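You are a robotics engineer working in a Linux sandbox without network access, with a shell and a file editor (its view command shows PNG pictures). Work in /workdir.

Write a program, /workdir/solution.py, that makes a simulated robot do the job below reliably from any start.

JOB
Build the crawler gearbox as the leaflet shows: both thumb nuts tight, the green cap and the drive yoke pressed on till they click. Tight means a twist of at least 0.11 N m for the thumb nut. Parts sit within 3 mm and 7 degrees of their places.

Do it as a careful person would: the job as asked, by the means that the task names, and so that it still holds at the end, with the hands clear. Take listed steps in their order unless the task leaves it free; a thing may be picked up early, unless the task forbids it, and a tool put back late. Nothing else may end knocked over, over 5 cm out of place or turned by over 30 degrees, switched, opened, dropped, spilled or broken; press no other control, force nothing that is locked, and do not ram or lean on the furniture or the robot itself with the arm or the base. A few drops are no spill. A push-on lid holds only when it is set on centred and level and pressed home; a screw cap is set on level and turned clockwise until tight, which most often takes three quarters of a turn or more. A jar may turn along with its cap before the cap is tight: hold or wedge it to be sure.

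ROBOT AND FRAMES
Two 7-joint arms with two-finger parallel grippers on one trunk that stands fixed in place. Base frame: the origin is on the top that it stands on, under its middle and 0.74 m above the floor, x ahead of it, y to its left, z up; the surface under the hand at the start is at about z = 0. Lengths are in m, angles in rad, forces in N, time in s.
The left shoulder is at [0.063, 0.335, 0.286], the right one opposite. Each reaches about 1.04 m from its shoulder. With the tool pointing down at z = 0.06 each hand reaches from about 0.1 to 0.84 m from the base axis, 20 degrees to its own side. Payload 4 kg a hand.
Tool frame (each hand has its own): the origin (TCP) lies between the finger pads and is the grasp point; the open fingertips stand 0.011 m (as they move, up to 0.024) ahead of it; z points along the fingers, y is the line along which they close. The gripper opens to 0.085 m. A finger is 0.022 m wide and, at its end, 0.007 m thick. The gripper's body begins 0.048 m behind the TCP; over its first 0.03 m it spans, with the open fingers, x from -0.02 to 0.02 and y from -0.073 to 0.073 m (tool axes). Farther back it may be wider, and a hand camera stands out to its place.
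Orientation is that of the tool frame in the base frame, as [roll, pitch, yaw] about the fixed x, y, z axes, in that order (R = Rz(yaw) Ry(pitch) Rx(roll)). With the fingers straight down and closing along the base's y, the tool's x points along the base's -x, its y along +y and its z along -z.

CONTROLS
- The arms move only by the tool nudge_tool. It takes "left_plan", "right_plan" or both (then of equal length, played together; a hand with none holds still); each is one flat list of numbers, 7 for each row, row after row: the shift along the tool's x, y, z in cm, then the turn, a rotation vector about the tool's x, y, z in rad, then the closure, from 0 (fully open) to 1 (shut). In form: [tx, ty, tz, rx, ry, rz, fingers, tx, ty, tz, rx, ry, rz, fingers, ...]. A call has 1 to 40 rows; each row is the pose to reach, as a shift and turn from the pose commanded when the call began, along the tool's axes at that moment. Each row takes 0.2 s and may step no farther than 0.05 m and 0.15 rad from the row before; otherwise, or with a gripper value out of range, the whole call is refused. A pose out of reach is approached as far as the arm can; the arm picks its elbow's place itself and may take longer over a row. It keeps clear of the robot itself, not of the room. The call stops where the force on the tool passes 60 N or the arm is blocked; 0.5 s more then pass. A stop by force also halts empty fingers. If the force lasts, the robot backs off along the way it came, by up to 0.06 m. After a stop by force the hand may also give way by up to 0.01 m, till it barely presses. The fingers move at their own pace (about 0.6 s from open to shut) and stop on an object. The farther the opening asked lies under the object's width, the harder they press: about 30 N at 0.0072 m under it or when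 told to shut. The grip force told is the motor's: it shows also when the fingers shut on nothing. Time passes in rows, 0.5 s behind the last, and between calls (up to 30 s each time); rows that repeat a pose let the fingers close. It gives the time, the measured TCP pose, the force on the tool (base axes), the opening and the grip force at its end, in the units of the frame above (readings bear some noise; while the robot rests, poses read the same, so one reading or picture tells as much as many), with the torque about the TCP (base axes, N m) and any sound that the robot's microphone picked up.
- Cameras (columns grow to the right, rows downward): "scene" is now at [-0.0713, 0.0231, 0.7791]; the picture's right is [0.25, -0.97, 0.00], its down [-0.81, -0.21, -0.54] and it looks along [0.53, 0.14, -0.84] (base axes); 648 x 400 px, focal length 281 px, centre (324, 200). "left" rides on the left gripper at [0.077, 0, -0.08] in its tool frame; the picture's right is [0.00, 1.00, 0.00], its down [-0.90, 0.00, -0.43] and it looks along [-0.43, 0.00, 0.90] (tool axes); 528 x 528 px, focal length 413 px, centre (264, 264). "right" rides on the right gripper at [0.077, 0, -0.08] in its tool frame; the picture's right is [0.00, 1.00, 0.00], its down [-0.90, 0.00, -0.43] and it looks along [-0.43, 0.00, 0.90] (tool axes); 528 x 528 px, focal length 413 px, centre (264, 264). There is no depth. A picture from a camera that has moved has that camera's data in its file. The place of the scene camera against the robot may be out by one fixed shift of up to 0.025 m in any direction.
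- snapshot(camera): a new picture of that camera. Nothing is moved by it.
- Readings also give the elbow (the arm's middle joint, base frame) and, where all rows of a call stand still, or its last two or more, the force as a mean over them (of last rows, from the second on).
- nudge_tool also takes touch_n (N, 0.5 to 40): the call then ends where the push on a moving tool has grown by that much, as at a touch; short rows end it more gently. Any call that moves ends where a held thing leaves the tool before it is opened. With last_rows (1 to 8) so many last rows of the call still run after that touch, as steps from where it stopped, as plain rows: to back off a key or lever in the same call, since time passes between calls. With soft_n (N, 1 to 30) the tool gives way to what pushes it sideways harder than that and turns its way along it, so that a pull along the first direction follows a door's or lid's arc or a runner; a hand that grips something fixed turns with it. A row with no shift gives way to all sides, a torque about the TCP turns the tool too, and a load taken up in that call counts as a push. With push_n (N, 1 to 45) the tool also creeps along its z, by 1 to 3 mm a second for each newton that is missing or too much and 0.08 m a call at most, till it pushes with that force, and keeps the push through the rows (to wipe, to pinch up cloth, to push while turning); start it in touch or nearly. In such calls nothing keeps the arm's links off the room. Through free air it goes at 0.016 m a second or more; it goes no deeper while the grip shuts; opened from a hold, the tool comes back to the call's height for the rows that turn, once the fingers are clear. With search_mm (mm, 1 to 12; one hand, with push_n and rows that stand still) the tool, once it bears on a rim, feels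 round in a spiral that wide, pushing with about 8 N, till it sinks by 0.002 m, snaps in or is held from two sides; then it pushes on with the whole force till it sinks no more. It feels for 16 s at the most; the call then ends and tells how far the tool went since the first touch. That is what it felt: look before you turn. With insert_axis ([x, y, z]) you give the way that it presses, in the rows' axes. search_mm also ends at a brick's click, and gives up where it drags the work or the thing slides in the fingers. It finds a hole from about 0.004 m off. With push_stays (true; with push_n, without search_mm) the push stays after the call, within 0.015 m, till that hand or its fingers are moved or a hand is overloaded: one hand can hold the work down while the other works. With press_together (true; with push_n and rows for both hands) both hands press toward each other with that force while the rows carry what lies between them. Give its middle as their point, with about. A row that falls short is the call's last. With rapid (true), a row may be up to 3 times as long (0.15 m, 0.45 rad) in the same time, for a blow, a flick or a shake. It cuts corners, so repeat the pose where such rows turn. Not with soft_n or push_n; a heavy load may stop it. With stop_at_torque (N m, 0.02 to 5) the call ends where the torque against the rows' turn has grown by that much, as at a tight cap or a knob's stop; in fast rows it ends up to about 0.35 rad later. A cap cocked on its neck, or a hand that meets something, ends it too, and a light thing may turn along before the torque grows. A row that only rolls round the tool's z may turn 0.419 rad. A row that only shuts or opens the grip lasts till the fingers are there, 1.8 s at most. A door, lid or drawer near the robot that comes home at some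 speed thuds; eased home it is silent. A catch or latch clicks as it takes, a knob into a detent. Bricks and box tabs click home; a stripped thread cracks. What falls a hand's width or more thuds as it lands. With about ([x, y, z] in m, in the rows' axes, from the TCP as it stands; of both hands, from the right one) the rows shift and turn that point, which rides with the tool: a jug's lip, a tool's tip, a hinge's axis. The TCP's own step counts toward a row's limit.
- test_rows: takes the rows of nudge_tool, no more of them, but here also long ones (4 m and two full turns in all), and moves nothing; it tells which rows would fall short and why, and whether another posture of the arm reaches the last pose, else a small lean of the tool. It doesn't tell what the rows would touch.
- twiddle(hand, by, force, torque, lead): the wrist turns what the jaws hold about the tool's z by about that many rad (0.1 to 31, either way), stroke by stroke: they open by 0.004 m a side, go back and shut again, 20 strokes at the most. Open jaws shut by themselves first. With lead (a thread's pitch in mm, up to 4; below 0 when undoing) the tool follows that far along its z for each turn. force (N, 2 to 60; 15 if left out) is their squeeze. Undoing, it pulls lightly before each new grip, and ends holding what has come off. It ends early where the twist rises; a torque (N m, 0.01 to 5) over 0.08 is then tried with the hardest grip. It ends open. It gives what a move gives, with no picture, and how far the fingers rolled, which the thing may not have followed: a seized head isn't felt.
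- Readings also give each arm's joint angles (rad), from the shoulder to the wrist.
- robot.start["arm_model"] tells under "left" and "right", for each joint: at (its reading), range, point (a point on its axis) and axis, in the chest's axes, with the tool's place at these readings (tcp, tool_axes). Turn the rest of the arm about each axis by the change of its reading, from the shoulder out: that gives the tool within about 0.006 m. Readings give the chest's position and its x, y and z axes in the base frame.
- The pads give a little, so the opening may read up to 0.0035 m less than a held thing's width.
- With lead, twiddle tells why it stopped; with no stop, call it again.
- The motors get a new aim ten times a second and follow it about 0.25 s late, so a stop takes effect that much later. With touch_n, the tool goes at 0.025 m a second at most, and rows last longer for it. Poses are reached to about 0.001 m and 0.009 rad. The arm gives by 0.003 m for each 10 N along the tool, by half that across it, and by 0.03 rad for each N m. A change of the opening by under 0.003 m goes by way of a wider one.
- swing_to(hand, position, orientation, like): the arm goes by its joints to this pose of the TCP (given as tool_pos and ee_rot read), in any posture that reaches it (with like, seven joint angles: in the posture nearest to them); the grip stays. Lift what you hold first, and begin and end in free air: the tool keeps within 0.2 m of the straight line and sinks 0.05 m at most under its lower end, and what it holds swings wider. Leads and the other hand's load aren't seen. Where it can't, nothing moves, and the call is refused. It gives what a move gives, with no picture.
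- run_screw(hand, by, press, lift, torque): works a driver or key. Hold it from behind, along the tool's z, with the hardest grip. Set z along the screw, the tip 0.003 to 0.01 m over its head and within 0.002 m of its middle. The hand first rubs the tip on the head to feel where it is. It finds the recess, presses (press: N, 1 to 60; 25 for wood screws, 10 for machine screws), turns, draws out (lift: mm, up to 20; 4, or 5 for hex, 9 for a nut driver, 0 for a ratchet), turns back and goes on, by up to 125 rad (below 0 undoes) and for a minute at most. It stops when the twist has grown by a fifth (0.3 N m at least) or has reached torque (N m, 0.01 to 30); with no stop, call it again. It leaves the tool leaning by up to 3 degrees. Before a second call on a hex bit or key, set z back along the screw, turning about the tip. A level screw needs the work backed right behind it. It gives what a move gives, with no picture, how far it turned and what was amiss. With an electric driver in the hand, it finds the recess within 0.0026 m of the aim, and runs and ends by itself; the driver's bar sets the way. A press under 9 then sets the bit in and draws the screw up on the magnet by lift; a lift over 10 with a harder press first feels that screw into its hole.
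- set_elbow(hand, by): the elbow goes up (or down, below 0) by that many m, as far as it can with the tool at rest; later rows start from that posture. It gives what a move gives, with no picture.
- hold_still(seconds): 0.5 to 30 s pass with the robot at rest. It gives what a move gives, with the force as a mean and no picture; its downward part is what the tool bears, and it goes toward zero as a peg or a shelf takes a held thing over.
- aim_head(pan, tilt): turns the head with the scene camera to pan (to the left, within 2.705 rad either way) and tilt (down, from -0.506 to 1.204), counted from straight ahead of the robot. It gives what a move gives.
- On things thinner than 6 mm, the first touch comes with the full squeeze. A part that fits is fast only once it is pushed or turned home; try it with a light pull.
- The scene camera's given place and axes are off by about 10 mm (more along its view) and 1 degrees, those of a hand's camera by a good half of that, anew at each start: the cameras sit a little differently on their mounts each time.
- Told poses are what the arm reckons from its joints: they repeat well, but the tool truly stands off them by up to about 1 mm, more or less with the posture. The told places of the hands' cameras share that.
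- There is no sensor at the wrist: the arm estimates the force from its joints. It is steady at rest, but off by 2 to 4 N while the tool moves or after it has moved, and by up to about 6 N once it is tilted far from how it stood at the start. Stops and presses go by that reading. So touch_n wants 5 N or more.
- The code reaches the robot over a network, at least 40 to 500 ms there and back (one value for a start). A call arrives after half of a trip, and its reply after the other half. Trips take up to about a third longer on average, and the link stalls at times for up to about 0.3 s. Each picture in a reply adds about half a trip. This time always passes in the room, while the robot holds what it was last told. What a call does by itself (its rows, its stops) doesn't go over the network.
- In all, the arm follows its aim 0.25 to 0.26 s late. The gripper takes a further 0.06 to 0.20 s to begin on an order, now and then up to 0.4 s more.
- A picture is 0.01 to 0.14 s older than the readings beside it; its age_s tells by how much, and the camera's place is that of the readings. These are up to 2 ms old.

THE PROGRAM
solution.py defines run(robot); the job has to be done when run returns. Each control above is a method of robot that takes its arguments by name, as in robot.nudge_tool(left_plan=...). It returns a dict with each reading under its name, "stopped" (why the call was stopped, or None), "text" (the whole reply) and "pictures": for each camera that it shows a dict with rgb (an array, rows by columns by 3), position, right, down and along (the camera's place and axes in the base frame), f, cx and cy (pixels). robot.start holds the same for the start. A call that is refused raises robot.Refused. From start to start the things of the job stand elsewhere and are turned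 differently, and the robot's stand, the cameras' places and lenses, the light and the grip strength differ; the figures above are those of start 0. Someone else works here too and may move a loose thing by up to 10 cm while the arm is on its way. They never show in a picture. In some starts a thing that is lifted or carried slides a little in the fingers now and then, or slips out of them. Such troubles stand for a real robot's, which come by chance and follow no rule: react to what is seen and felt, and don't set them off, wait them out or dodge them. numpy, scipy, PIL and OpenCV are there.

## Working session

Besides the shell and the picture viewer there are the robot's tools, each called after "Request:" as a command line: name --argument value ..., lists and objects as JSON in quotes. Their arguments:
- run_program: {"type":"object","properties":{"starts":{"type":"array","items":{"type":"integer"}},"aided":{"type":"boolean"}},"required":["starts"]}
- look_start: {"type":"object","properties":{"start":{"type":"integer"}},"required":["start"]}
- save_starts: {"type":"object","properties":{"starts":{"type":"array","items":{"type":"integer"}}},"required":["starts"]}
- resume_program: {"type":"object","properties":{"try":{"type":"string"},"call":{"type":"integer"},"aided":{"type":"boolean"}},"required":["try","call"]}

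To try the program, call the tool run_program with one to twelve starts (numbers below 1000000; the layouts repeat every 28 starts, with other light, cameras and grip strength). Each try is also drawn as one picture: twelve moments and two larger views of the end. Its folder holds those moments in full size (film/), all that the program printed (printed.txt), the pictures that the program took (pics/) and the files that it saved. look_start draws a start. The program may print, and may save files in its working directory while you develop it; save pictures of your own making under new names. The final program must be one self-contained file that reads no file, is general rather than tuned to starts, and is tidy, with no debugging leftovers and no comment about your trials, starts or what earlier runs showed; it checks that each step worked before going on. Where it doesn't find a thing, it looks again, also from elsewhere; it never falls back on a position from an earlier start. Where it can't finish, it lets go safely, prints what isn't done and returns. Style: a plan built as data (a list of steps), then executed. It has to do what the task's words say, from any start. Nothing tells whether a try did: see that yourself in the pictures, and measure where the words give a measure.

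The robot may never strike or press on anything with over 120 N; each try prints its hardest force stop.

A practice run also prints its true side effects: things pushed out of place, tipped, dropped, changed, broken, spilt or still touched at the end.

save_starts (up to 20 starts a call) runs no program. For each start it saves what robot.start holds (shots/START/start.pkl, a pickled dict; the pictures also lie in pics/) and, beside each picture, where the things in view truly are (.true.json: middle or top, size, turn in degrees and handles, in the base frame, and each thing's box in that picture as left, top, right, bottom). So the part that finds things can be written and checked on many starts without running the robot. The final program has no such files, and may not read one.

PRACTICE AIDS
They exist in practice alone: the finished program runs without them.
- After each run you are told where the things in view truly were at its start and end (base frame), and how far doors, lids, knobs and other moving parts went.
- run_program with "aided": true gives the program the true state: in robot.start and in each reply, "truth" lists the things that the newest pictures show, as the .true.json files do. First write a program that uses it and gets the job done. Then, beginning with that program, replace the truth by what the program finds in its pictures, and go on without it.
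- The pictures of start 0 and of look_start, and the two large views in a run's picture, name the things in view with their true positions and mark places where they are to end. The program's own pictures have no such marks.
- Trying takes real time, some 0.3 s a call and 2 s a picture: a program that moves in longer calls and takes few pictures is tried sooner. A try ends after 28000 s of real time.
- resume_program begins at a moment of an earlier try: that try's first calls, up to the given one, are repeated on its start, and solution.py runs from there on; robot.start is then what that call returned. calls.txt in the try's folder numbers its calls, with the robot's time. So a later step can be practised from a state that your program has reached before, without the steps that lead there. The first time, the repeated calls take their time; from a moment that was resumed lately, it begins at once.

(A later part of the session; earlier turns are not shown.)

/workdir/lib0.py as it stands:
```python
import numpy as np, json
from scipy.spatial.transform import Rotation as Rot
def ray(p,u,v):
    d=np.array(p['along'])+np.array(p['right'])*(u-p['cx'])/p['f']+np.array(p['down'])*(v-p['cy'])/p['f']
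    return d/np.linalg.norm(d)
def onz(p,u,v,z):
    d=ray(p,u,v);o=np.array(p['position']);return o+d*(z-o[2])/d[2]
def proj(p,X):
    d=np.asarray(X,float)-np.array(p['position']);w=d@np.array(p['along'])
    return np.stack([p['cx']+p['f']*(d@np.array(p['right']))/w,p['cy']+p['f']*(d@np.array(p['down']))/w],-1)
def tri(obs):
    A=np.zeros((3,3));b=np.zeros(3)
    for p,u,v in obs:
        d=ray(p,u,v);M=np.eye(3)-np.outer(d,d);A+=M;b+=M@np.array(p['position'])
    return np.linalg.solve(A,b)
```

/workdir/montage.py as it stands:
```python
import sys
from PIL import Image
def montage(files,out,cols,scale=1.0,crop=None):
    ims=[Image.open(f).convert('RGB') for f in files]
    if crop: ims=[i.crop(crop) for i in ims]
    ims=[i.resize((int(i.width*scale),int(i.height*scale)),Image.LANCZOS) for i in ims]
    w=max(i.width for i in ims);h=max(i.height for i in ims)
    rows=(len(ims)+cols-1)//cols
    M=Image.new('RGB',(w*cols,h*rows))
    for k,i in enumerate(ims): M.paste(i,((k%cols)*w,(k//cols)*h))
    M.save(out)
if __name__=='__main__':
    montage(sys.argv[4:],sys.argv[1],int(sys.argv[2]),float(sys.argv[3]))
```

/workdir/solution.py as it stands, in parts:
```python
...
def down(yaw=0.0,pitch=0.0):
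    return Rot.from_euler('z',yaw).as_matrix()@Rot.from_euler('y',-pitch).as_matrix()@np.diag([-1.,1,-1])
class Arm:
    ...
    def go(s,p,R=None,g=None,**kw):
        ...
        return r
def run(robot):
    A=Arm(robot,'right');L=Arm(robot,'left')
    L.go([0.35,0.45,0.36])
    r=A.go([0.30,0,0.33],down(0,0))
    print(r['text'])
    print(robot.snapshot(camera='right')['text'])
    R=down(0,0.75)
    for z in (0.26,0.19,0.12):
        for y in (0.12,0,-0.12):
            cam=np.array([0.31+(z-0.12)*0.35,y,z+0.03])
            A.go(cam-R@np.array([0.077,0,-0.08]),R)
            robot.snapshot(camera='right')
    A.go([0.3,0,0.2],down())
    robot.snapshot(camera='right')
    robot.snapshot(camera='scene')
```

View /tmp/m.png

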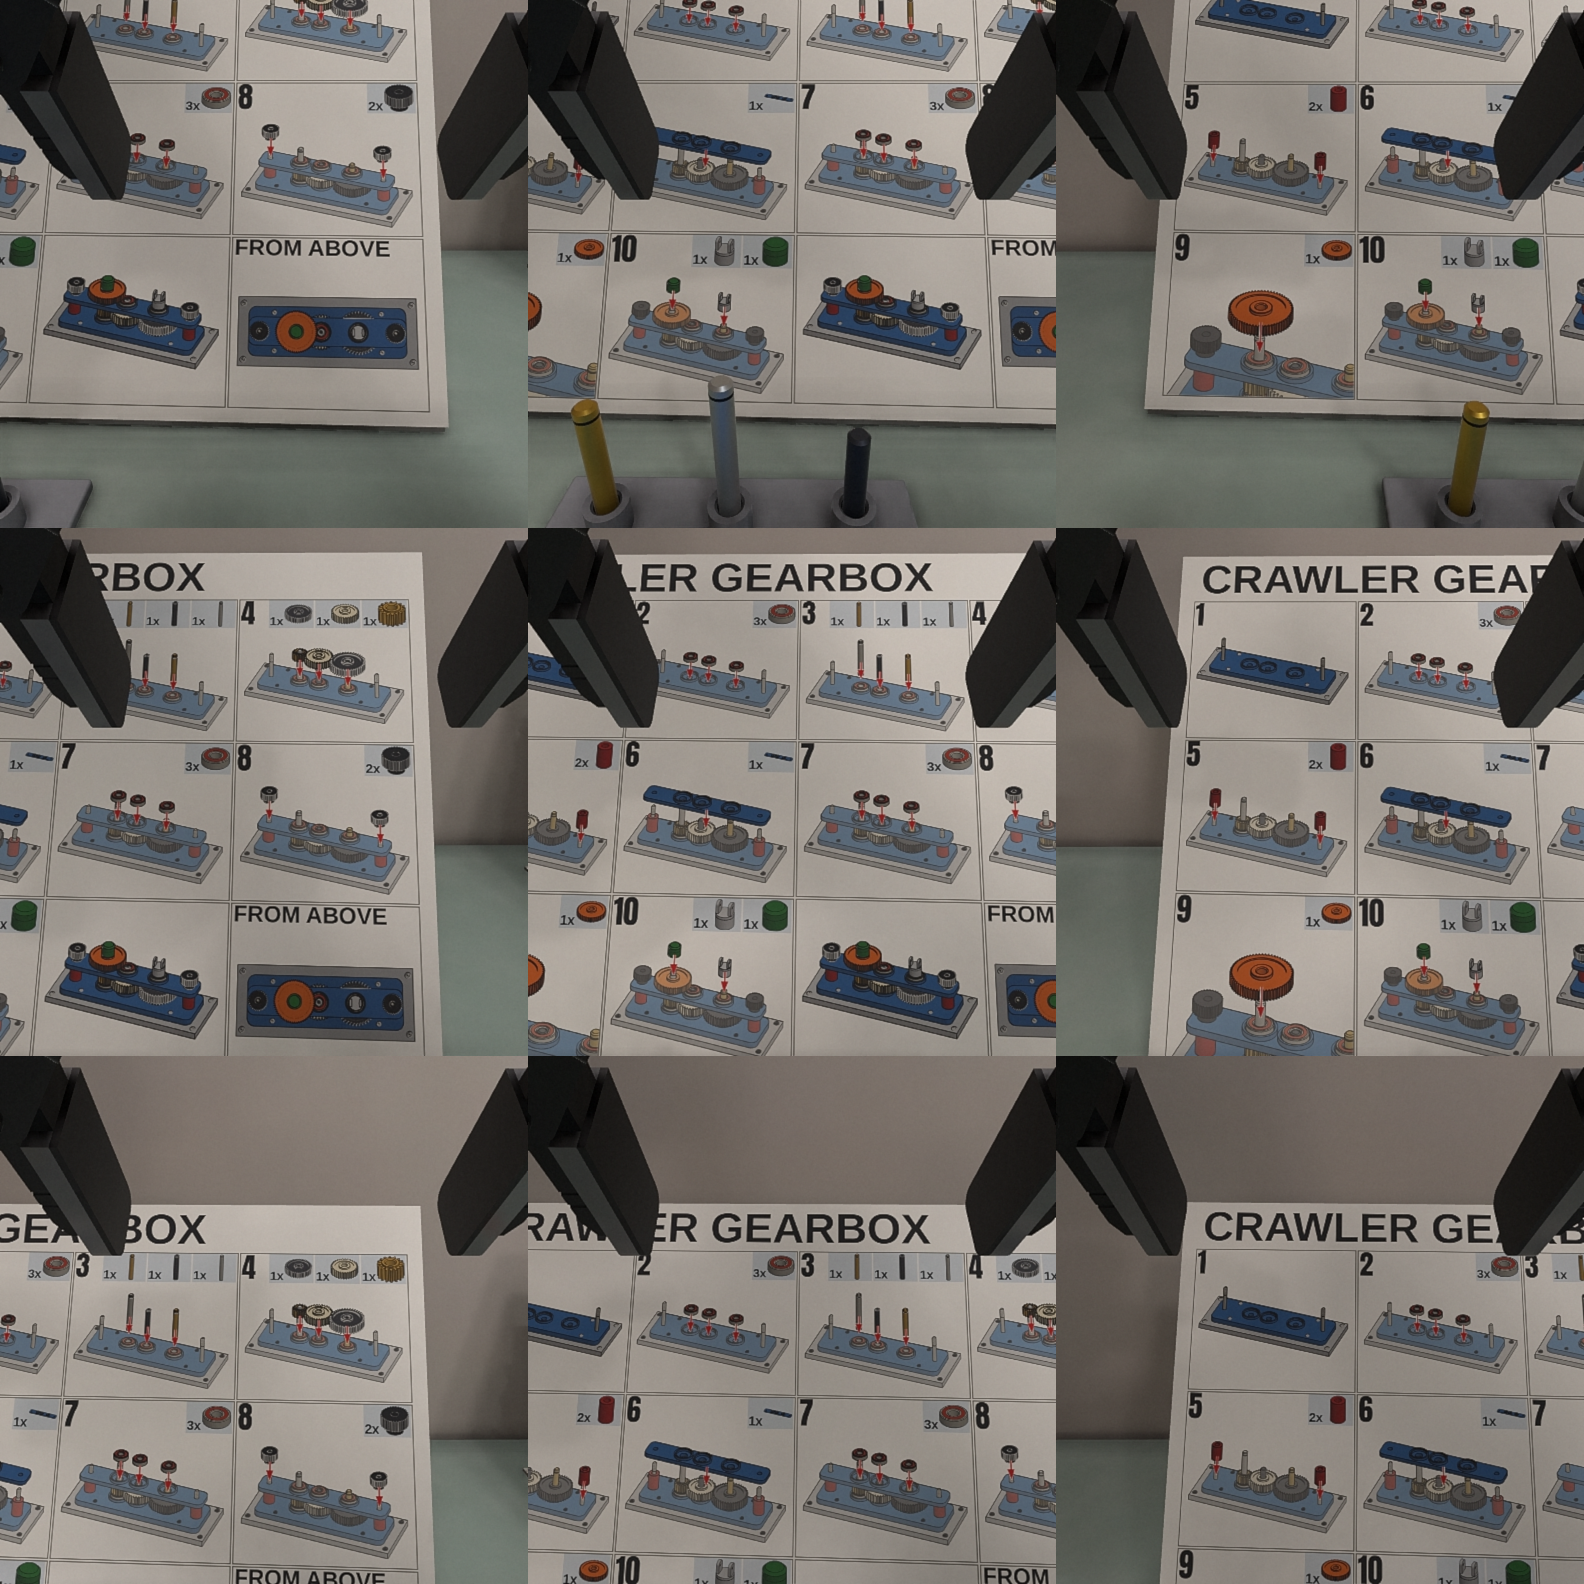

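```bash
cd /workdir; python3 - <<'E'
import sys;sys.path.insert(0,'/workdir')
from lib0 import *
S=json.load(open('/workdir/start0/pics/000_scene.json'));L=json.load(open('/workdir/start0/pics/000_left.json'))
print(onz(S,361,270,0.01),onz(S,417,257,0.01),onz(L,126,33,0.015),onz(S,292,199,0.01))
J=lambda n:json.load(open(f'runs/003_start0/pics/{n:03d}_right.json'))
# rotated coordinates -> original
f=lambda n,u,v:(J(n),527-u%528,527-v%528)
print(tri([f(24,430,410),f(17,430,1052)]) , tri([f(24,253,98),f(22,818,98)]), tri([f(17,421,552),f(10,420,1205)]),tri([f(24,296,331),f(17,294,1001)]))
E
head -c 1500 solution.py > /dev/null
python3 - <<'E'
s=open('/workdir/solution.py').read()
s=s[:s.index('def run(')]
open('/workdir/base0.py','w').write(s)
E
python3 montage.py /tmp/m.png 2 1.5 runs/003_start0/pics/027_right.png runs/003_start0/pics/028_scene.png
```

```text
[ 0.20998607 -0.01085552  0.01      ] [ 0.28845509 -0.15983705  0.01      ] [0.39521709 0.25473693 0.015     ] [0.387553   0.25052931 0.01      ]
[ 0.52045697 -0.22644401 -0.03401032] [ 1.75771139 -0.08883004  0.15798182] [ 0.61801948 -0.21543262  0.26205432] [ 0.49361066 -0.13608747  0.04017866]
```

View /tmp/m.png

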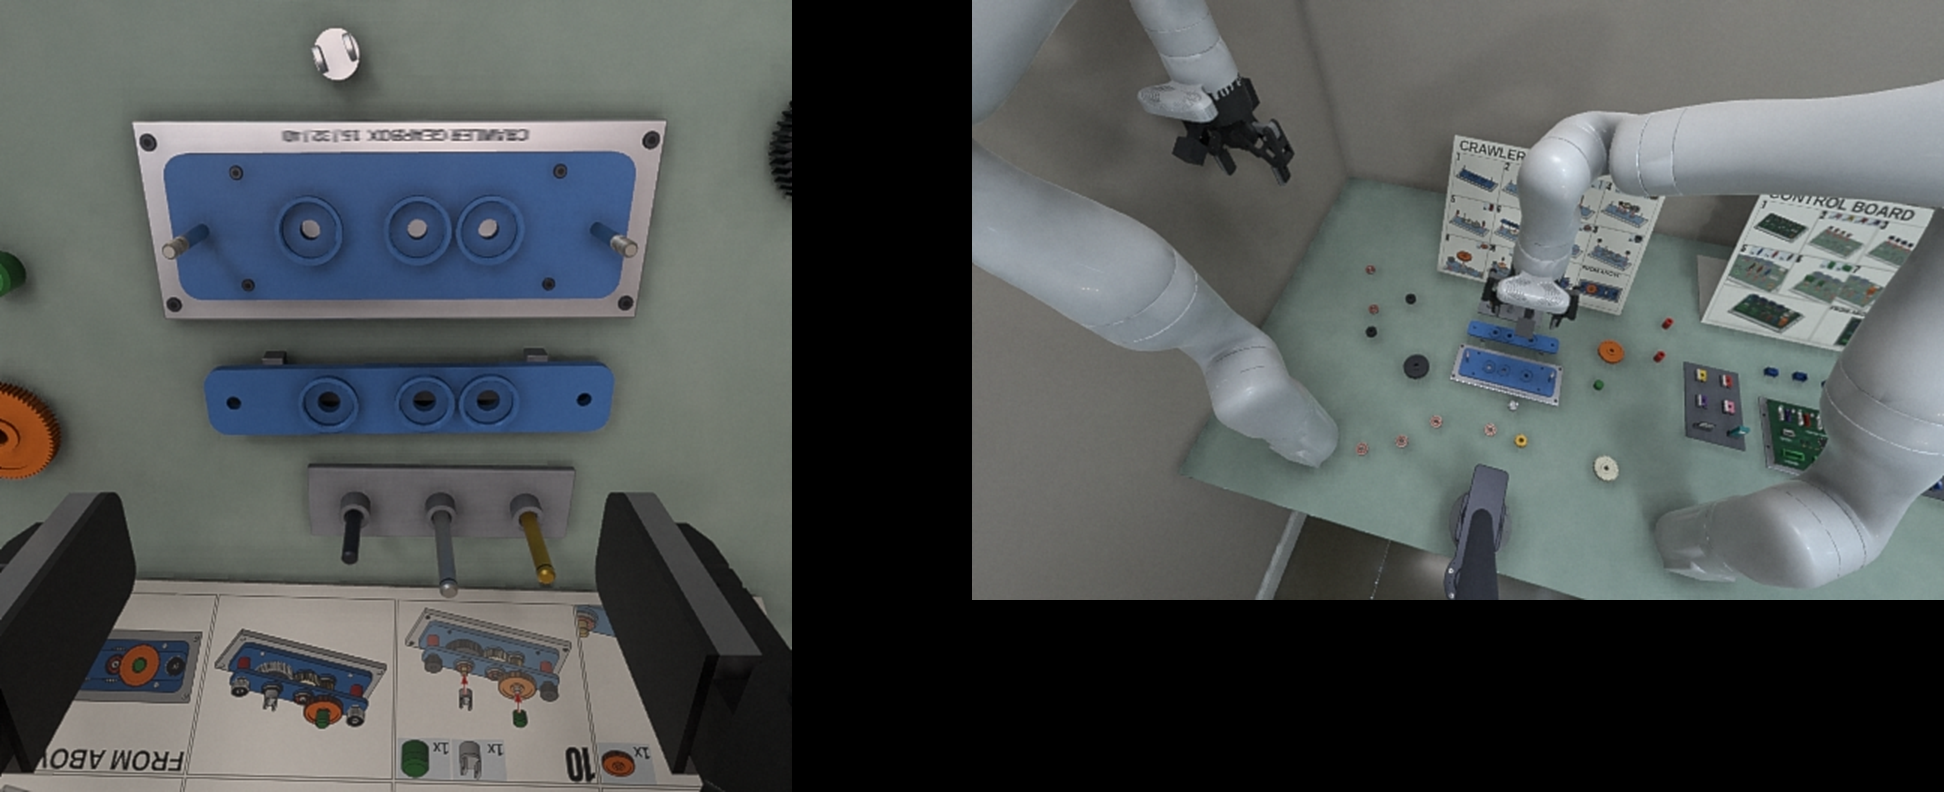

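```bash
cd /workdir; ls runs/003_start0/film; python3 -c "
from PIL import Image
print(Image.open('runs/003_start0/film.png').size)"
```

```text
00_0s.png
01_6s.png
02_6s.png
03_13s.png
04_13s.png
05_21s.png
06_21s.png
07_28s.png
08_28s.png
09_29s.png
10_29s.png
11_29s.png
(1280, 1000)
```

View /workdir/runs/003_start0/film.png

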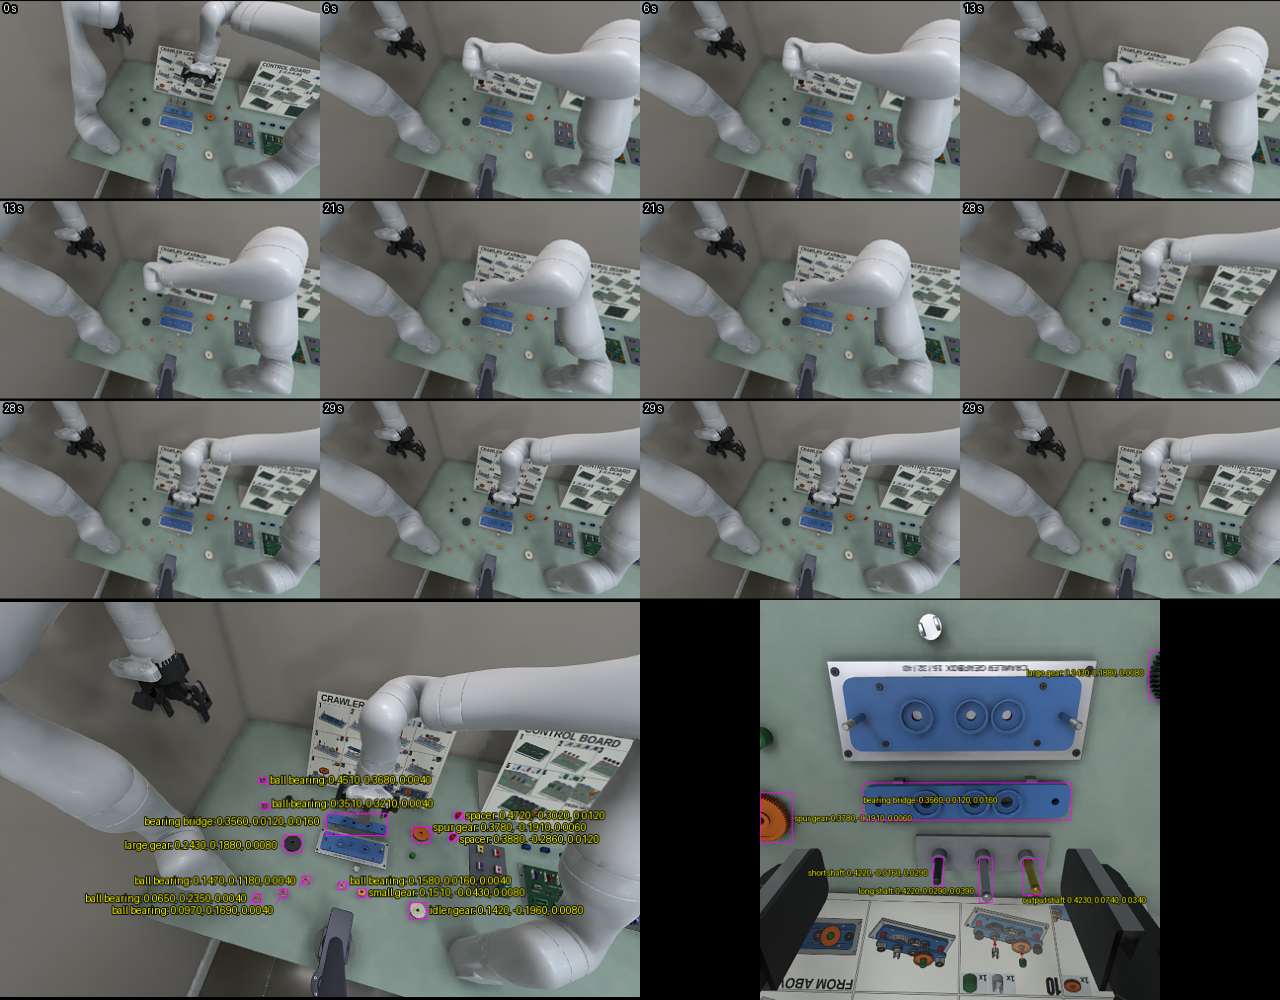

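```bash
cd /workdir; cp base0.py solution.py; cat >> solution.py <<'E'
CAM=np.array([0.077,0,-0.08]);AL=np.array([-0.43,0,0.903]);UP=np.array([0.903,0,0.43])
def view(A,robot,T,dist,yaw,pitch,name,off=0.2):
    R=down(yaw,pitch)
    d=R@(AL+off*UP);d/=np.linalg.norm(d)
    cam=np.array(T)-d*dist
    p=cam-R@CAM
    if p[2]<0.045: print('low',name,p); p[2]=0.045
    A.go(p,R)
    r=robot.snapshot(camera=A.side)
    P=r['pictures'][A.side]
    pickle.dump((P,r.get('truth')),open(name+'.pkl','wb'))
def hop(A,z=0.16,R=None):
    A.go([A.p[0],A.p[1],z],R)
def run(robot):
    A=Arm(robot,'right');L=Arm(robot,'left')
    L.go([0.35,0.45,0.30])
    A.go([0.3,0,0.3])
    for nm,T in (('l4',[0.57,-0.16,0.2]),('l9',[0.5,0.16,0.05]),('l10',[0.5,0.05,0.05]),('lfin',[0.5,-0.05,0.05]),('ltop',[0.5,-0.15,0.05]),('l6',[0.53,0.05,0.13])):
        view(A,robot,T,0.165,0,0.45,nm,0.15)
        A.go(A.p+[-0.03,0,0.01])
    A.go([0.3,0,0.2],down())
    for nm,T,yaw in (('base',[0.273,0.0,0.01],0),('base_l',[0.273,0.07,0.02],0),('base_r',[0.273,-0.07,0.02],0),('bridge',[0.356,0.012,0.02],0),('yoke',[0.215,-0.012,0.01],0),('cap',[0.293,-0.17,0.01],0),('spur',[0.378,-0.191,0.006],0),('spacer',[0.388,-0.286,0.012],0),('idler',[0.142,-0.196,0.008],0.5),('small',[0.151,-0.043,0.008],1.2),('bear',[0.158,0.016,0.004],1.2)):
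        z=0.16 if nm[:2] in('ba','br') else 0.13
        view(A,robot,T,z,yaw,0,nm+'_t')
        view(A,robot,T,z,yaw,0.55,nm+'_s',0.0)
        hop(A,0.13,down(yaw))
    A.go([0.25,-0.1,0.25],down(2.2))
    view(A,robot,[0,0,0.1],0.35,2.5,0.3,'post',0)
    A.go([0.3,-0.3,0.25],down(1.0))
    for nm,T,yaw in (('nut',[0.39,0.253,0.01],0),('large',[0.243,0.188,0.008],0)):
        view(L,robot,T,0.13,yaw,0,nm+'_t')
        view(L,robot,T,0.13,yaw,0.55,nm+'_s',0.0)
        hop(L,0.13,down(yaw))
    view(L,robot,[0.422,0.029,0.03],0.2,-0.3,0.4,'rack',0.1)
    hop(L,0.2,down(0))
E
```

```text
(no output)
```

Request:
run_program --starts '[0]' --aided true

```text
start 0: the program ran to its end; ended at 126 s after 93 calls; force stops 0; side effects: none; picture: runs/004_start0/film.png
truly, at the start (base frame, m): ball bearing middle [0.065, 0.235, 0.004], turned 177.0 degrees; ball bearing middle [0.158, 0.016, 0.004], turned 118.0 degrees; ball bearing middle [0.451, 0.368, 0.004], turned -44.0 degrees; ball bearing middle [0.351, 0.321, 0.004], turned 58.0 degrees; ball bearing middle [0.147, 0.118, 0.004], turned 103.0 degrees; ball bearing middle [0.097, 0.169, 0.004], turned 50.0 degrees; long shaft middle [0.422, 0.029, 0.039], turned -91.0 degrees; short shaft middle [0.422, -0.016, 0.029], turned -91.0 degrees; output shaft middle [0.423, 0.074, 0.034], turned -91.0 degrees; small gear middle [0.151, -0.043, 0.008], turned -12.0 degrees; idler gear middle [0.142, -0.196, 0.008], turned -34.0 degrees; large gear middle [0.243, 0.188, 0.008], turned -24.0 degrees; spur gear middle [0.378, -0.191, 0.006], turned -86.0 degrees; bearing bridge middle [0.356, 0.012, 0.016], turned -90.0 degrees; spacer middle [0.388, -0.286, 0.012], turned 9.0 degrees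; spacer middle [0.472, -0.302, 0.012], turned -131.0 degrees
truly, at the end (base frame, m): ball bearing middle [0.065, 0.235, 0.004], turned 177.0 degrees; ball bearing middle [0.158, 0.016, 0.004], turned 118.0 degrees; ball bearing middle [0.451, 0.368, 0.004], turned -44.0 degrees; ball bearing middle [0.351, 0.321, 0.004], turned 58.0 degrees; ball bearing middle [0.147, 0.118, 0.004], turned 103.0 degrees; ball bearing middle [0.097, 0.169, 0.004], turned 50.0 degrees; long shaft middle [0.422, 0.029, 0.039], turned -91.0 degrees; short shaft middle [0.422, -0.016, 0.029], turned -91.0 degrees; output shaft middle [0.423, 0.074, 0.034], turned -91.0 degrees; small gear middle [0.151, -0.043, 0.008], turned -12.0 degrees; idler gear middle [0.142, -0.196, 0.008], turned -34.0 degrees; large gear middle [0.243, 0.188, 0.008], turned -24.0 degrees; spur gear middle [0.378, -0.191, 0.006], turned -86.0 degrees; bearing bridge middle [0.356, 0.012, 0.016], turned -90.0 degrees; spacer middle [0.388, -0.286, 0.012], turned 9.0 degrees; thumb nut middle [0.293, 0.303, 0.009], turned 49.0 degrees
.136, 0.27, 3.14] None [] 61.1
right [ 0.2915 -0.17    0.13  ] [0.3374, -0.1683, 0.1288] [3.142, -0.277, 3.14] None [] 63.4
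right [ 0.4232 -0.191   0.0521] [0.4415, -0.1899, 0.0184] [-3.14, -0.281, 3.14] None [] 65.8
right [ 0.3765 -0.191   0.0489] [0.3971, -0.1907, 0.0272] [-3.137, 0.265, -3.14] None [] 68.7
right [ 0.3765 -0.191   0.13  ] [0.4194, -0.19, 0.1054] [-3.138, -0.274, 3.135] None [] 71.8
right [ 0.4332 -0.286   0.0581] [0.4533, -0.2853, 0.0213] [-3.135, -0.281, 3.135] None [] 74.2
right [ 0.3865 -0.286   0.0549] [0.4079, -0.2847, 0.0315] [-3.138, 0.273, 3.138] None [] 77.3
right [ 0.3865 -0.286   0.13  ] [0.4292, -0.2846, 0.1032] [-3.14, -0.279, -3.14] None [] 80.0
right [ 0.1817 -0.1743  0.0541] [0.2108, -0.1728, 0.0866] [3.016, -0.246, -2.63] None [] 82.3
right [ 0.1407 -0.1967  0.0509] [0.1973, -0.1806, 0.0888] [3.013, -0.061, -2.655] None [] 83.9
right [ 0.1407 -0.1967  0.13  ] [0.2409, -0.1678, 0.1541] [2.984, -0.604, -2.569] None [] 86.3
right [ 0.1674 -0.0009  0.0541] [0.207, 0.0123, 0.047] [2.627, -0.367, -1.822] None [] 88.3
right [ 0.1504 -0.0444  0.0509] [0.194, -0.0302, 0.0598] [2.655, 0.126, -2.082] None [] 90.3
right [ 0.1504 -0.0444  0.13  ] [0.2384, -0.0176, 0.1242] [2.622, -0.353, -1.82] None [] 92.5
right [0.1744 0.0581 0.0501] [0.2129, 0.0654, 0.0399] [2.665, -0.372, -1.846] None [] 94.1
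right [0.1574 0.0146 0.0469] [0.1939, 0.0259, 0.043] [2.657, 0.124, -2.086] None [] 96.2
right [0.1574 0.0146 0.13  ] [0.24, 0.0403, 0.111] [2.62, -0.358, -1.824] None [] 98.4
right [ 0.25 -0.1   0.25] [0.3148, -0.007, 0.1424] [2.526, -0.085, -1.396] None [] 100.3
right [ 0.1121 -0.0837  0.3037] [0.2447, 0.0845, 0.2368] [2.49, 0.326, -1.326] None [] 101.9
right [ 0.3  -0.3   0.25] [0.2856, -0.2026, 0.2033] [2.984, -0.604, -2.576] None [] 105.3
left [0.4352 0.253  0.0561] [0.4351, 0.2529, 0.0562] [3.138, -0.004, 3.142] None [] 108.0
left [0.3885 0.253  0.0529] [0.4, 0.2533, 0.0543] [-3.14, 0.402, 3.14] None [] 112.0
left [0.3885 0.253  0.13  ] [0.4107, 0.2526, 0.13] [-3.14, -0.142, 3.138] None [] 115.1
left [0.2882 0.188  0.0541] [0.3008, 0.1883, 0.0692] [3.137, -0.138, 3.138] None [] 116.7
left [0.2415 0.188  0.0509] [0.2761, 0.1877, 0.0717] [3.14, 0.159, -3.138] None [] 119.0
left [0.2415 0.188  0.13  ] [0.3063, 0.1877, 0.1448] [-3.136, -0.391, 3.141] None [] 121.6
left [0.39   0.0389 0.1334] [0.4449, 0.0384, 0.0908] [-3.03, 0.019, 2.864] None [] 123.7
left [0.39   0.0389 0.2   ] [0.4707, 0.0392, 0.1525] [3.14, -0.389, -3.14] None [] 125.9
```

```bash
cd /workdir; head -28 runs/004_start0/printed.txt | cut -c1-130; ls runs/004_start0; cat > pk.py <<'E'
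import pickle,sys
from PIL import Image
from montage import montage
d=sys.argv[1];fs=[]
for n in sys.argv[4:]:
    P,_=pickle.load(open(f'{d}/{n}.pkl','rb'))
    Image.fromarray(P['rgb']).rotate(180).save(f'/tmp/_{n}.png');fs.append(f'/tmp/_{n}.png')
montage(fs,'/tmp/m.png',int(sys.argv[2]),float(sys.argv[3]))
E
python3 pk.py runs/004_start0 3 1.2 l4 l9 l10 lfin ltop l6
```

```text
left [0.35 0.45 0.3 ] [0.3502, 0.4502, 0.2995] [3.141, 0.002, 3.141] None [] 1.8
right [0.3 0.  0.3] [0.2994, -0.0001, 0.3003] [-3.14, 0.004, 3.141] None [] 3.2
right [ 0.5622 -0.16    0.2827] [0.5626, -0.1603, 0.2825] [3.138, 0.449, -3.142] None [] 5.8
right [ 0.5322 -0.16    0.2927] [0.5317, -0.16, 0.2931] [3.138, 0.452, -3.14] None [] 7.3
right [0.4922 0.16   0.1327] [0.4919, 0.1601, 0.1325] [-3.141, 0.45, -3.142] None [] 9.9
right [0.4622 0.16   0.1427] [0.4626, 0.1597, 0.1433] [3.14, 0.452, -3.142] None [] 11.3
right [0.4922 0.05   0.1327] [0.4916, 0.0504, 0.1332] [3.138, 0.45, -3.14] None [] 12.7
right [0.4622 0.05   0.1427] [0.4624, 0.0495, 0.1425] [3.14, 0.452, -3.142] None [] 14.2
right [ 0.4922 -0.05    0.1327] [0.4921, -0.0502, 0.1332] [3.14, 0.45, -3.142] None [] 15.7
right [ 0.4622 -0.05    0.1427] [0.462, -0.0499, 0.1432] [3.14, 0.452, -3.142] None [] 17.2
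right [ 0.4922 -0.15    0.1327] [0.4919, -0.1505, 0.1325] [3.14, 0.45, -3.14] None [] 18.6
right [ 0.4622 -0.15    0.1427] [0.462, -0.1501, 0.1425] [3.14, 0.452, -3.142] None [] 20.0
right [0.5222 0.05   0.2127] [0.522, 0.0505, 0.2123] [-3.138, 0.449, -3.14] None [] 22.0
right [0.4922 0.05   0.2227] [0.4924, 0.0496, 0.2235] [3.14, 0.452, -3.141] None [] 23.4
right [0.3 0.  0.2] [0.2999, 0.0003, 0.2004] [-3.141, 0.007, -3.138] None [] 25.2
right [0.3109 0.     0.0851] [0.3108, -0.0004, 0.0851] [-3.14, 0.002, -3.14] None [] 26.6
right [0.2463 0.     0.0692] [0.2462, -0.0001, 0.0696] [3.141, 0.548, 3.138] None [] 29.1
right [0.2463 0.     0.13  ] [0.2461, 0.0, 0.1301] [-3.141, 0.007, -3.14] None [] 31.3
right [0.3109 0.07   0.0951] [0.3108, 0.0698, 0.0953] [-3.138, 0.002, 3.142] None [] 32.9
right [0.2463 0.07   0.0792] [0.2465, 0.0703, 0.0797] [3.14, 0.55, 3.134] None [] 35.2
right [0.2463 0.07   0.13  ] [0.2462, 0.0701, 0.1297] [3.14, 0.005, -3.136] None [] 37.3
right [ 0.3109 -0.07    0.0951] [0.3109, -0.0708, 0.0955] [3.14, 0.002, -3.138] None [] 39.0
right [ 0.2463 -0.07    0.0792] [0.2455, -0.0697, 0.0795] [3.138, 0.55, 3.138] None [] 41.8
right [ 0.2463 -0.07    0.13  ] [0.2459, -0.0702, 0.1303] [-3.14, 0.002, -3.14] None [] 44.2
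right [0.3939 0.012  0.0951] [0.3942, 0.0123, 0.0953] [-3.14, -0.002, 3.141] None [] 46.2
right [0.3293 0.012  0.0792] [0.3293, 0.0117, 0.0796] [3.138, 0.546, 3.138] None [] 48.5
right [0.3293 0.012  0.13  ] [0.3293, 0.0124, 0.1306] [-3.138, 0.005, -3.142] None [] 50.6
right [ 0.2602 -0.012   0.0561] [0.2601, -0.0122, 0.0563] [-3.138, 0.005, 3.14] None [] 52.0
base_l_s.pkl
base_l_t.pkl
base_r_s.pkl
base_r_t.pkl
base_s.pkl
base_t.pkl
bear_s.pkl
bear_t.pkl
bridge_s.pkl
bridge_t.pkl
calls.txt
cap_s.pkl
cap_t.pkl
film
film.png
idler_s.pkl
idler_t.pkl
l10.pkl
l4.pkl
l6.pkl
l9.pkl
large_s.pkl
large_t.pkl
lfin.pkl
ltop.pkl
nut_s.pkl
nut_t.pkl
pics
post.pkl
printed.txt
rack.pkl
small_s.pkl
small_t.pkl
solution.py
spacer_s.pkl
spacer_t.pkl
spur_s.pkl
spur_t.pkl
yoke_s.pkl
yoke_t.pkl
```

View /tmp/m.png

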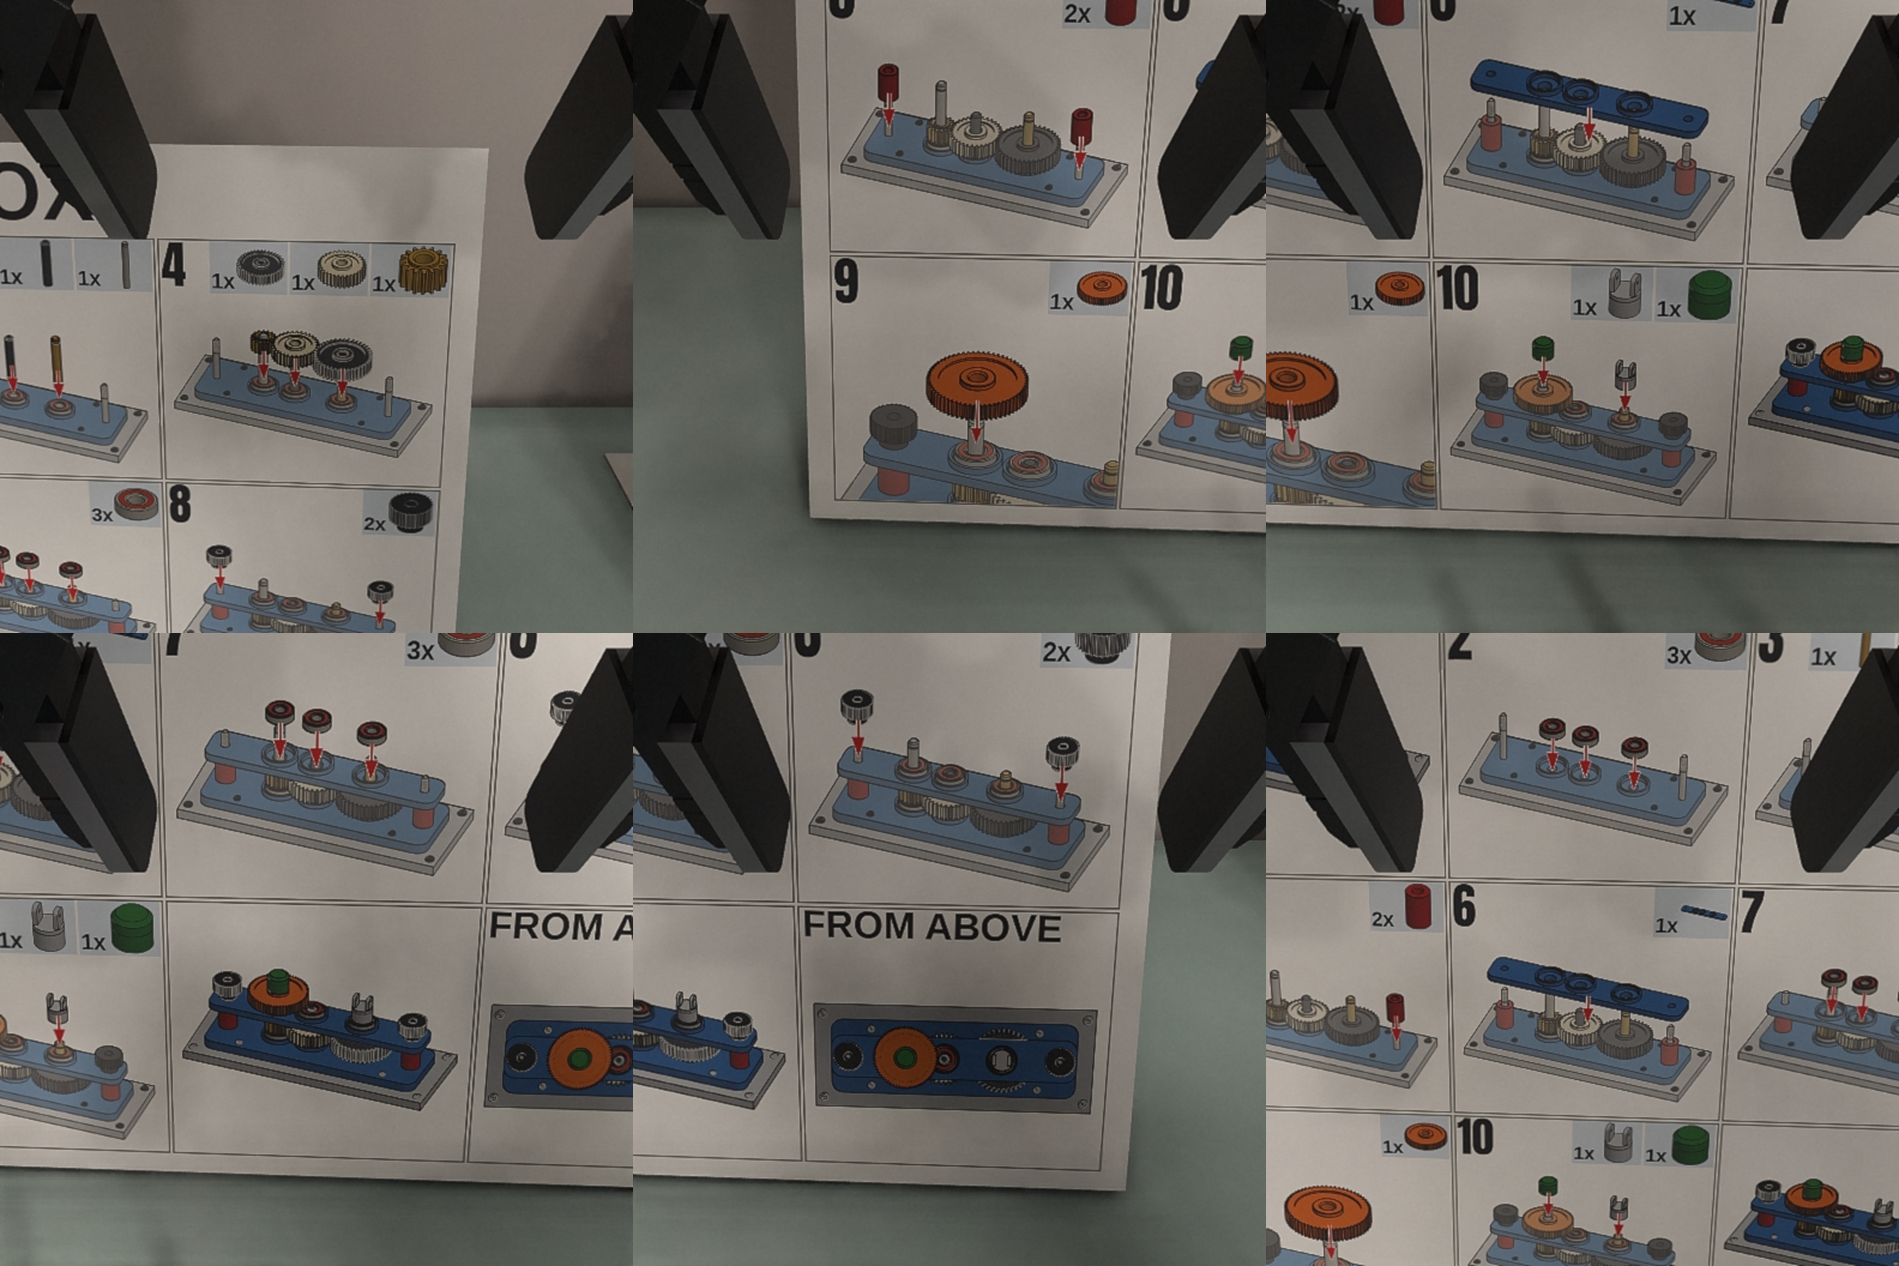

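```bash
cd /workdir; sed -n 29,33p runs/004_start0/printed.txt | cut -c1-130; python3 pk.py runs/004_start0 3 1.2 base_t base_s base_l_s bridge_t bridge_s yoke_t
```

```text
right [ 0.2135 -0.012   0.0529] [0.2131, -0.0122, 0.0532] [3.141, 0.548, -3.138] None [] 54.5
right [ 0.2135 -0.012   0.13  ] [0.2131, -0.0122, 0.1304] [3.141, 0.002, 3.141] None [] 56.8
right [ 0.3382 -0.17    0.0561] [0.3378, -0.1704, 0.056] [3.142, -0.003, 3.14] None [] 59.0
right [ 0.2915 -0.17    0.0529] [0.3165, -0.1695, 0.0551] [-3.136, 0.27, 3.14] None [] 61.1
right [ 0.2915 -0.17    0.13  ] [0.3374, -0.1683, 0.1288] [3.142, -0.277, 3.14] None [] 63.4
```

View /tmp/m.png

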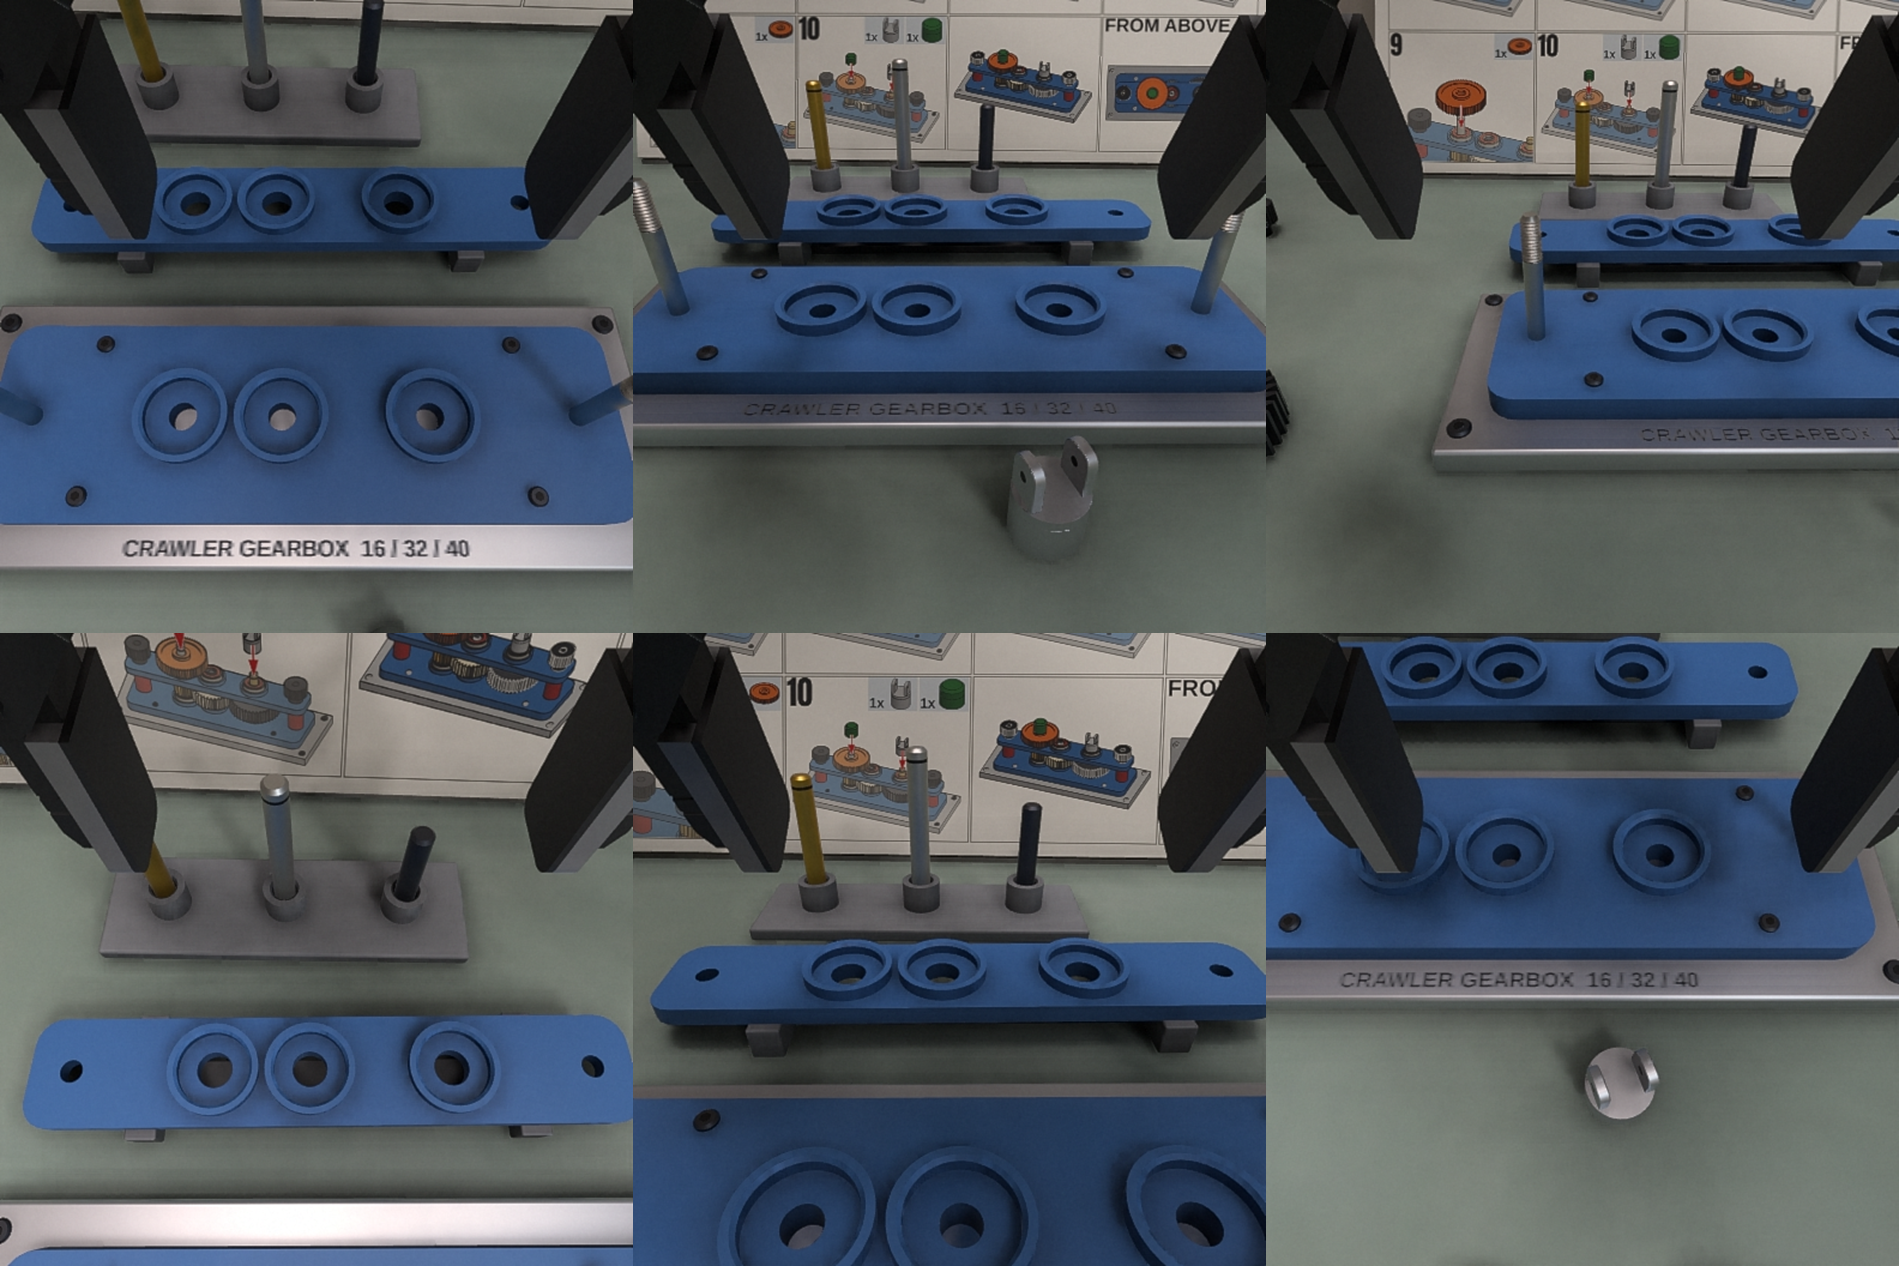

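```bash
cd /workdir; cat > base0.py <<'E'
import numpy as np, json, pickle, time
from scipy.spatial.transform import Rotation as Rot
from PIL import Image
def down(yaw=0.0,pitch=0.0):
    return Rot.from_euler('z',yaw).as_matrix()@Rot.from_euler('y',-pitch).as_matrix()@np.diag([-1.,1,-1])
class Arm:
    def __init__(s,robot,side):
        s.r=robot;s.side=side;s.g=0;s.upd(robot.start)
    def upd(s,r):
        s.last=r;s.p=np.array(r[s.side+'_tool_pos']);s.R=Rot.from_euler('xyz',r[s.side+'_ee_rot']).as_matrix();return r
    def rows(s,p,R=None,g=None,hold=2,step=0.04):
        R=s.R if R is None else R; g=s.g if g is None else g
        d=s.R.T@(np.array(p)-s.p); w=Rot.from_matrix(s.R.T@R).as_rotvec()
        n=int(max(1,np.ceil(np.linalg.norm(d)/step),np.ceil(np.linalg.norm(w)/0.14)))
        rows=[]
        for i in list(range(1,n+1))+[n]*hold: rows+=list(d*100*i/n)+list(w*i/n)+[g]
        return [float(x) for x in rows]
    def go(s,p,R=None,g=None,hold=2,step=0.04,**kw):
        t=time.time()
        r=s.upd(s.r.nudge_tool(**{s.side+'_plan':s.rows(p,R,g,hold,step)},**kw))
        if g is not None: s.g=g
        print(s.side,np.round(p,4),r[s.side+'_tool_pos'],r[s.side+'_ee_rot'],r[s.side+'_wrist_force'],r[s.side+'_opening'],r['stopped'],r['clock'],'%.1f'%(time.time()-t))
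        return r
CAM=np.array([0.077,0,-0.08]);AL=np.array([-0.43,0,0.903]);UP=np.array([0.903,0,0.43])
def snap(A,name):
    t=time.time()
    r=A.r.snapshot(camera=A.side)
    P=r['pictures'][A.side]
    pickle.dump((P,{k:v for k,v in A.last.items() if k!='pictures'}),open(name+'.pkl','wb'))
    return r
def view(A,T,dist,yaw,pitch,name,off=0.2):
    R=down(yaw,pitch)
    d=R@(AL+off*UP);d/=np.linalg.norm(d)
    p=np.array(T)-d*dist-R@CAM
    if p[2]<0.045: print('low',name,p); p[2]=0.045
    A.go(p,R)
    return snap(A,name)
def hop(A,z=0.16,R=None):
    A.go([A.p[0],A.p[1],z],R,hold=0)
E
cp base0.py solution.py; cat >> solution.py <<'E'
def run(robot):
    A=Arm(robot,'right');L=Arm(robot,'left')
    t0=time.time()
    L.go([0.4,0.40,0.30])
    A.go([0.35,-0.1,0.2])
    r=robot.test_rows(right_plan=A.rows([0.2,-0.33,0.05],hold=0,step=0.1));print({k:v for k,v in r.items() if k!='pictures'})
    r=robot.test_rows(right_plan=A.rows([0.05,0.25,0.05],hold=0,step=0.1));print(r['text'])
    r=robot.test_rows(right_plan=A.rows([0.3,0,0.05],hold=0,step=0.1));print(r['text'])
    t=time.time();r=snap(A,'a');print(time.time()-t,{k:v for k,v in r.items() if k not in('pictures','truth')})
    print(A.last.keys())
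    for nm,T,yaw in (('cap',[0.293,-0.17,0.01],1.0),('spur',[0.378,-0.191,0.006],0.4),('spacer',[0.388,-0.286,0.012],0),('small',[0.151,-0.043,0.008],1.6),('bear',[0.158,0.016,0.004],1.6)):
        hop(A,0.13,down(yaw))
        view(A,T,0.12,yaw,0,nm+'_t')
        view(A,T,0.13,yaw,0.4,nm+'_s',-0.25)
        hop(A,0.13,down(yaw))
    A.go([0.25,-0.05,0.2],down(2.0))
    view(A,[0,0,0.1],0.35,2.7,0.5,'post',0)
    view(A,[0.06,0.33,0.1],0.45,2.1,0.6,'lbase',0)
    A.go([0.25,-0.1,0.25],down(1.0))
    A.go([0.4,-0.35,0.3],down(0.0))
    for nm,T,yaw in (('nut',[0.39,0.253,0.01],0),('large',[0.243,0.188,0.008],-0.8),('idler',[0.142,-0.196,0.008],-1.6)):
        hop(L,0.15,down(yaw))
        L.go([T[0],T[1],0.15])
        view(L,T,0.12,yaw,0,nm+'_t')
        view(L,T,0.13,yaw,0.4,nm+'_s',-0.25)
        hop(L,0.13,down(yaw))
    L.go([0.25,0.0,0.2],down(-1.6))
    view(L,[0,0,0.1],0.3,-2.1,0.6,'post2',0)
    print(time.time()-t0)
E
```

```text
(no output)
```

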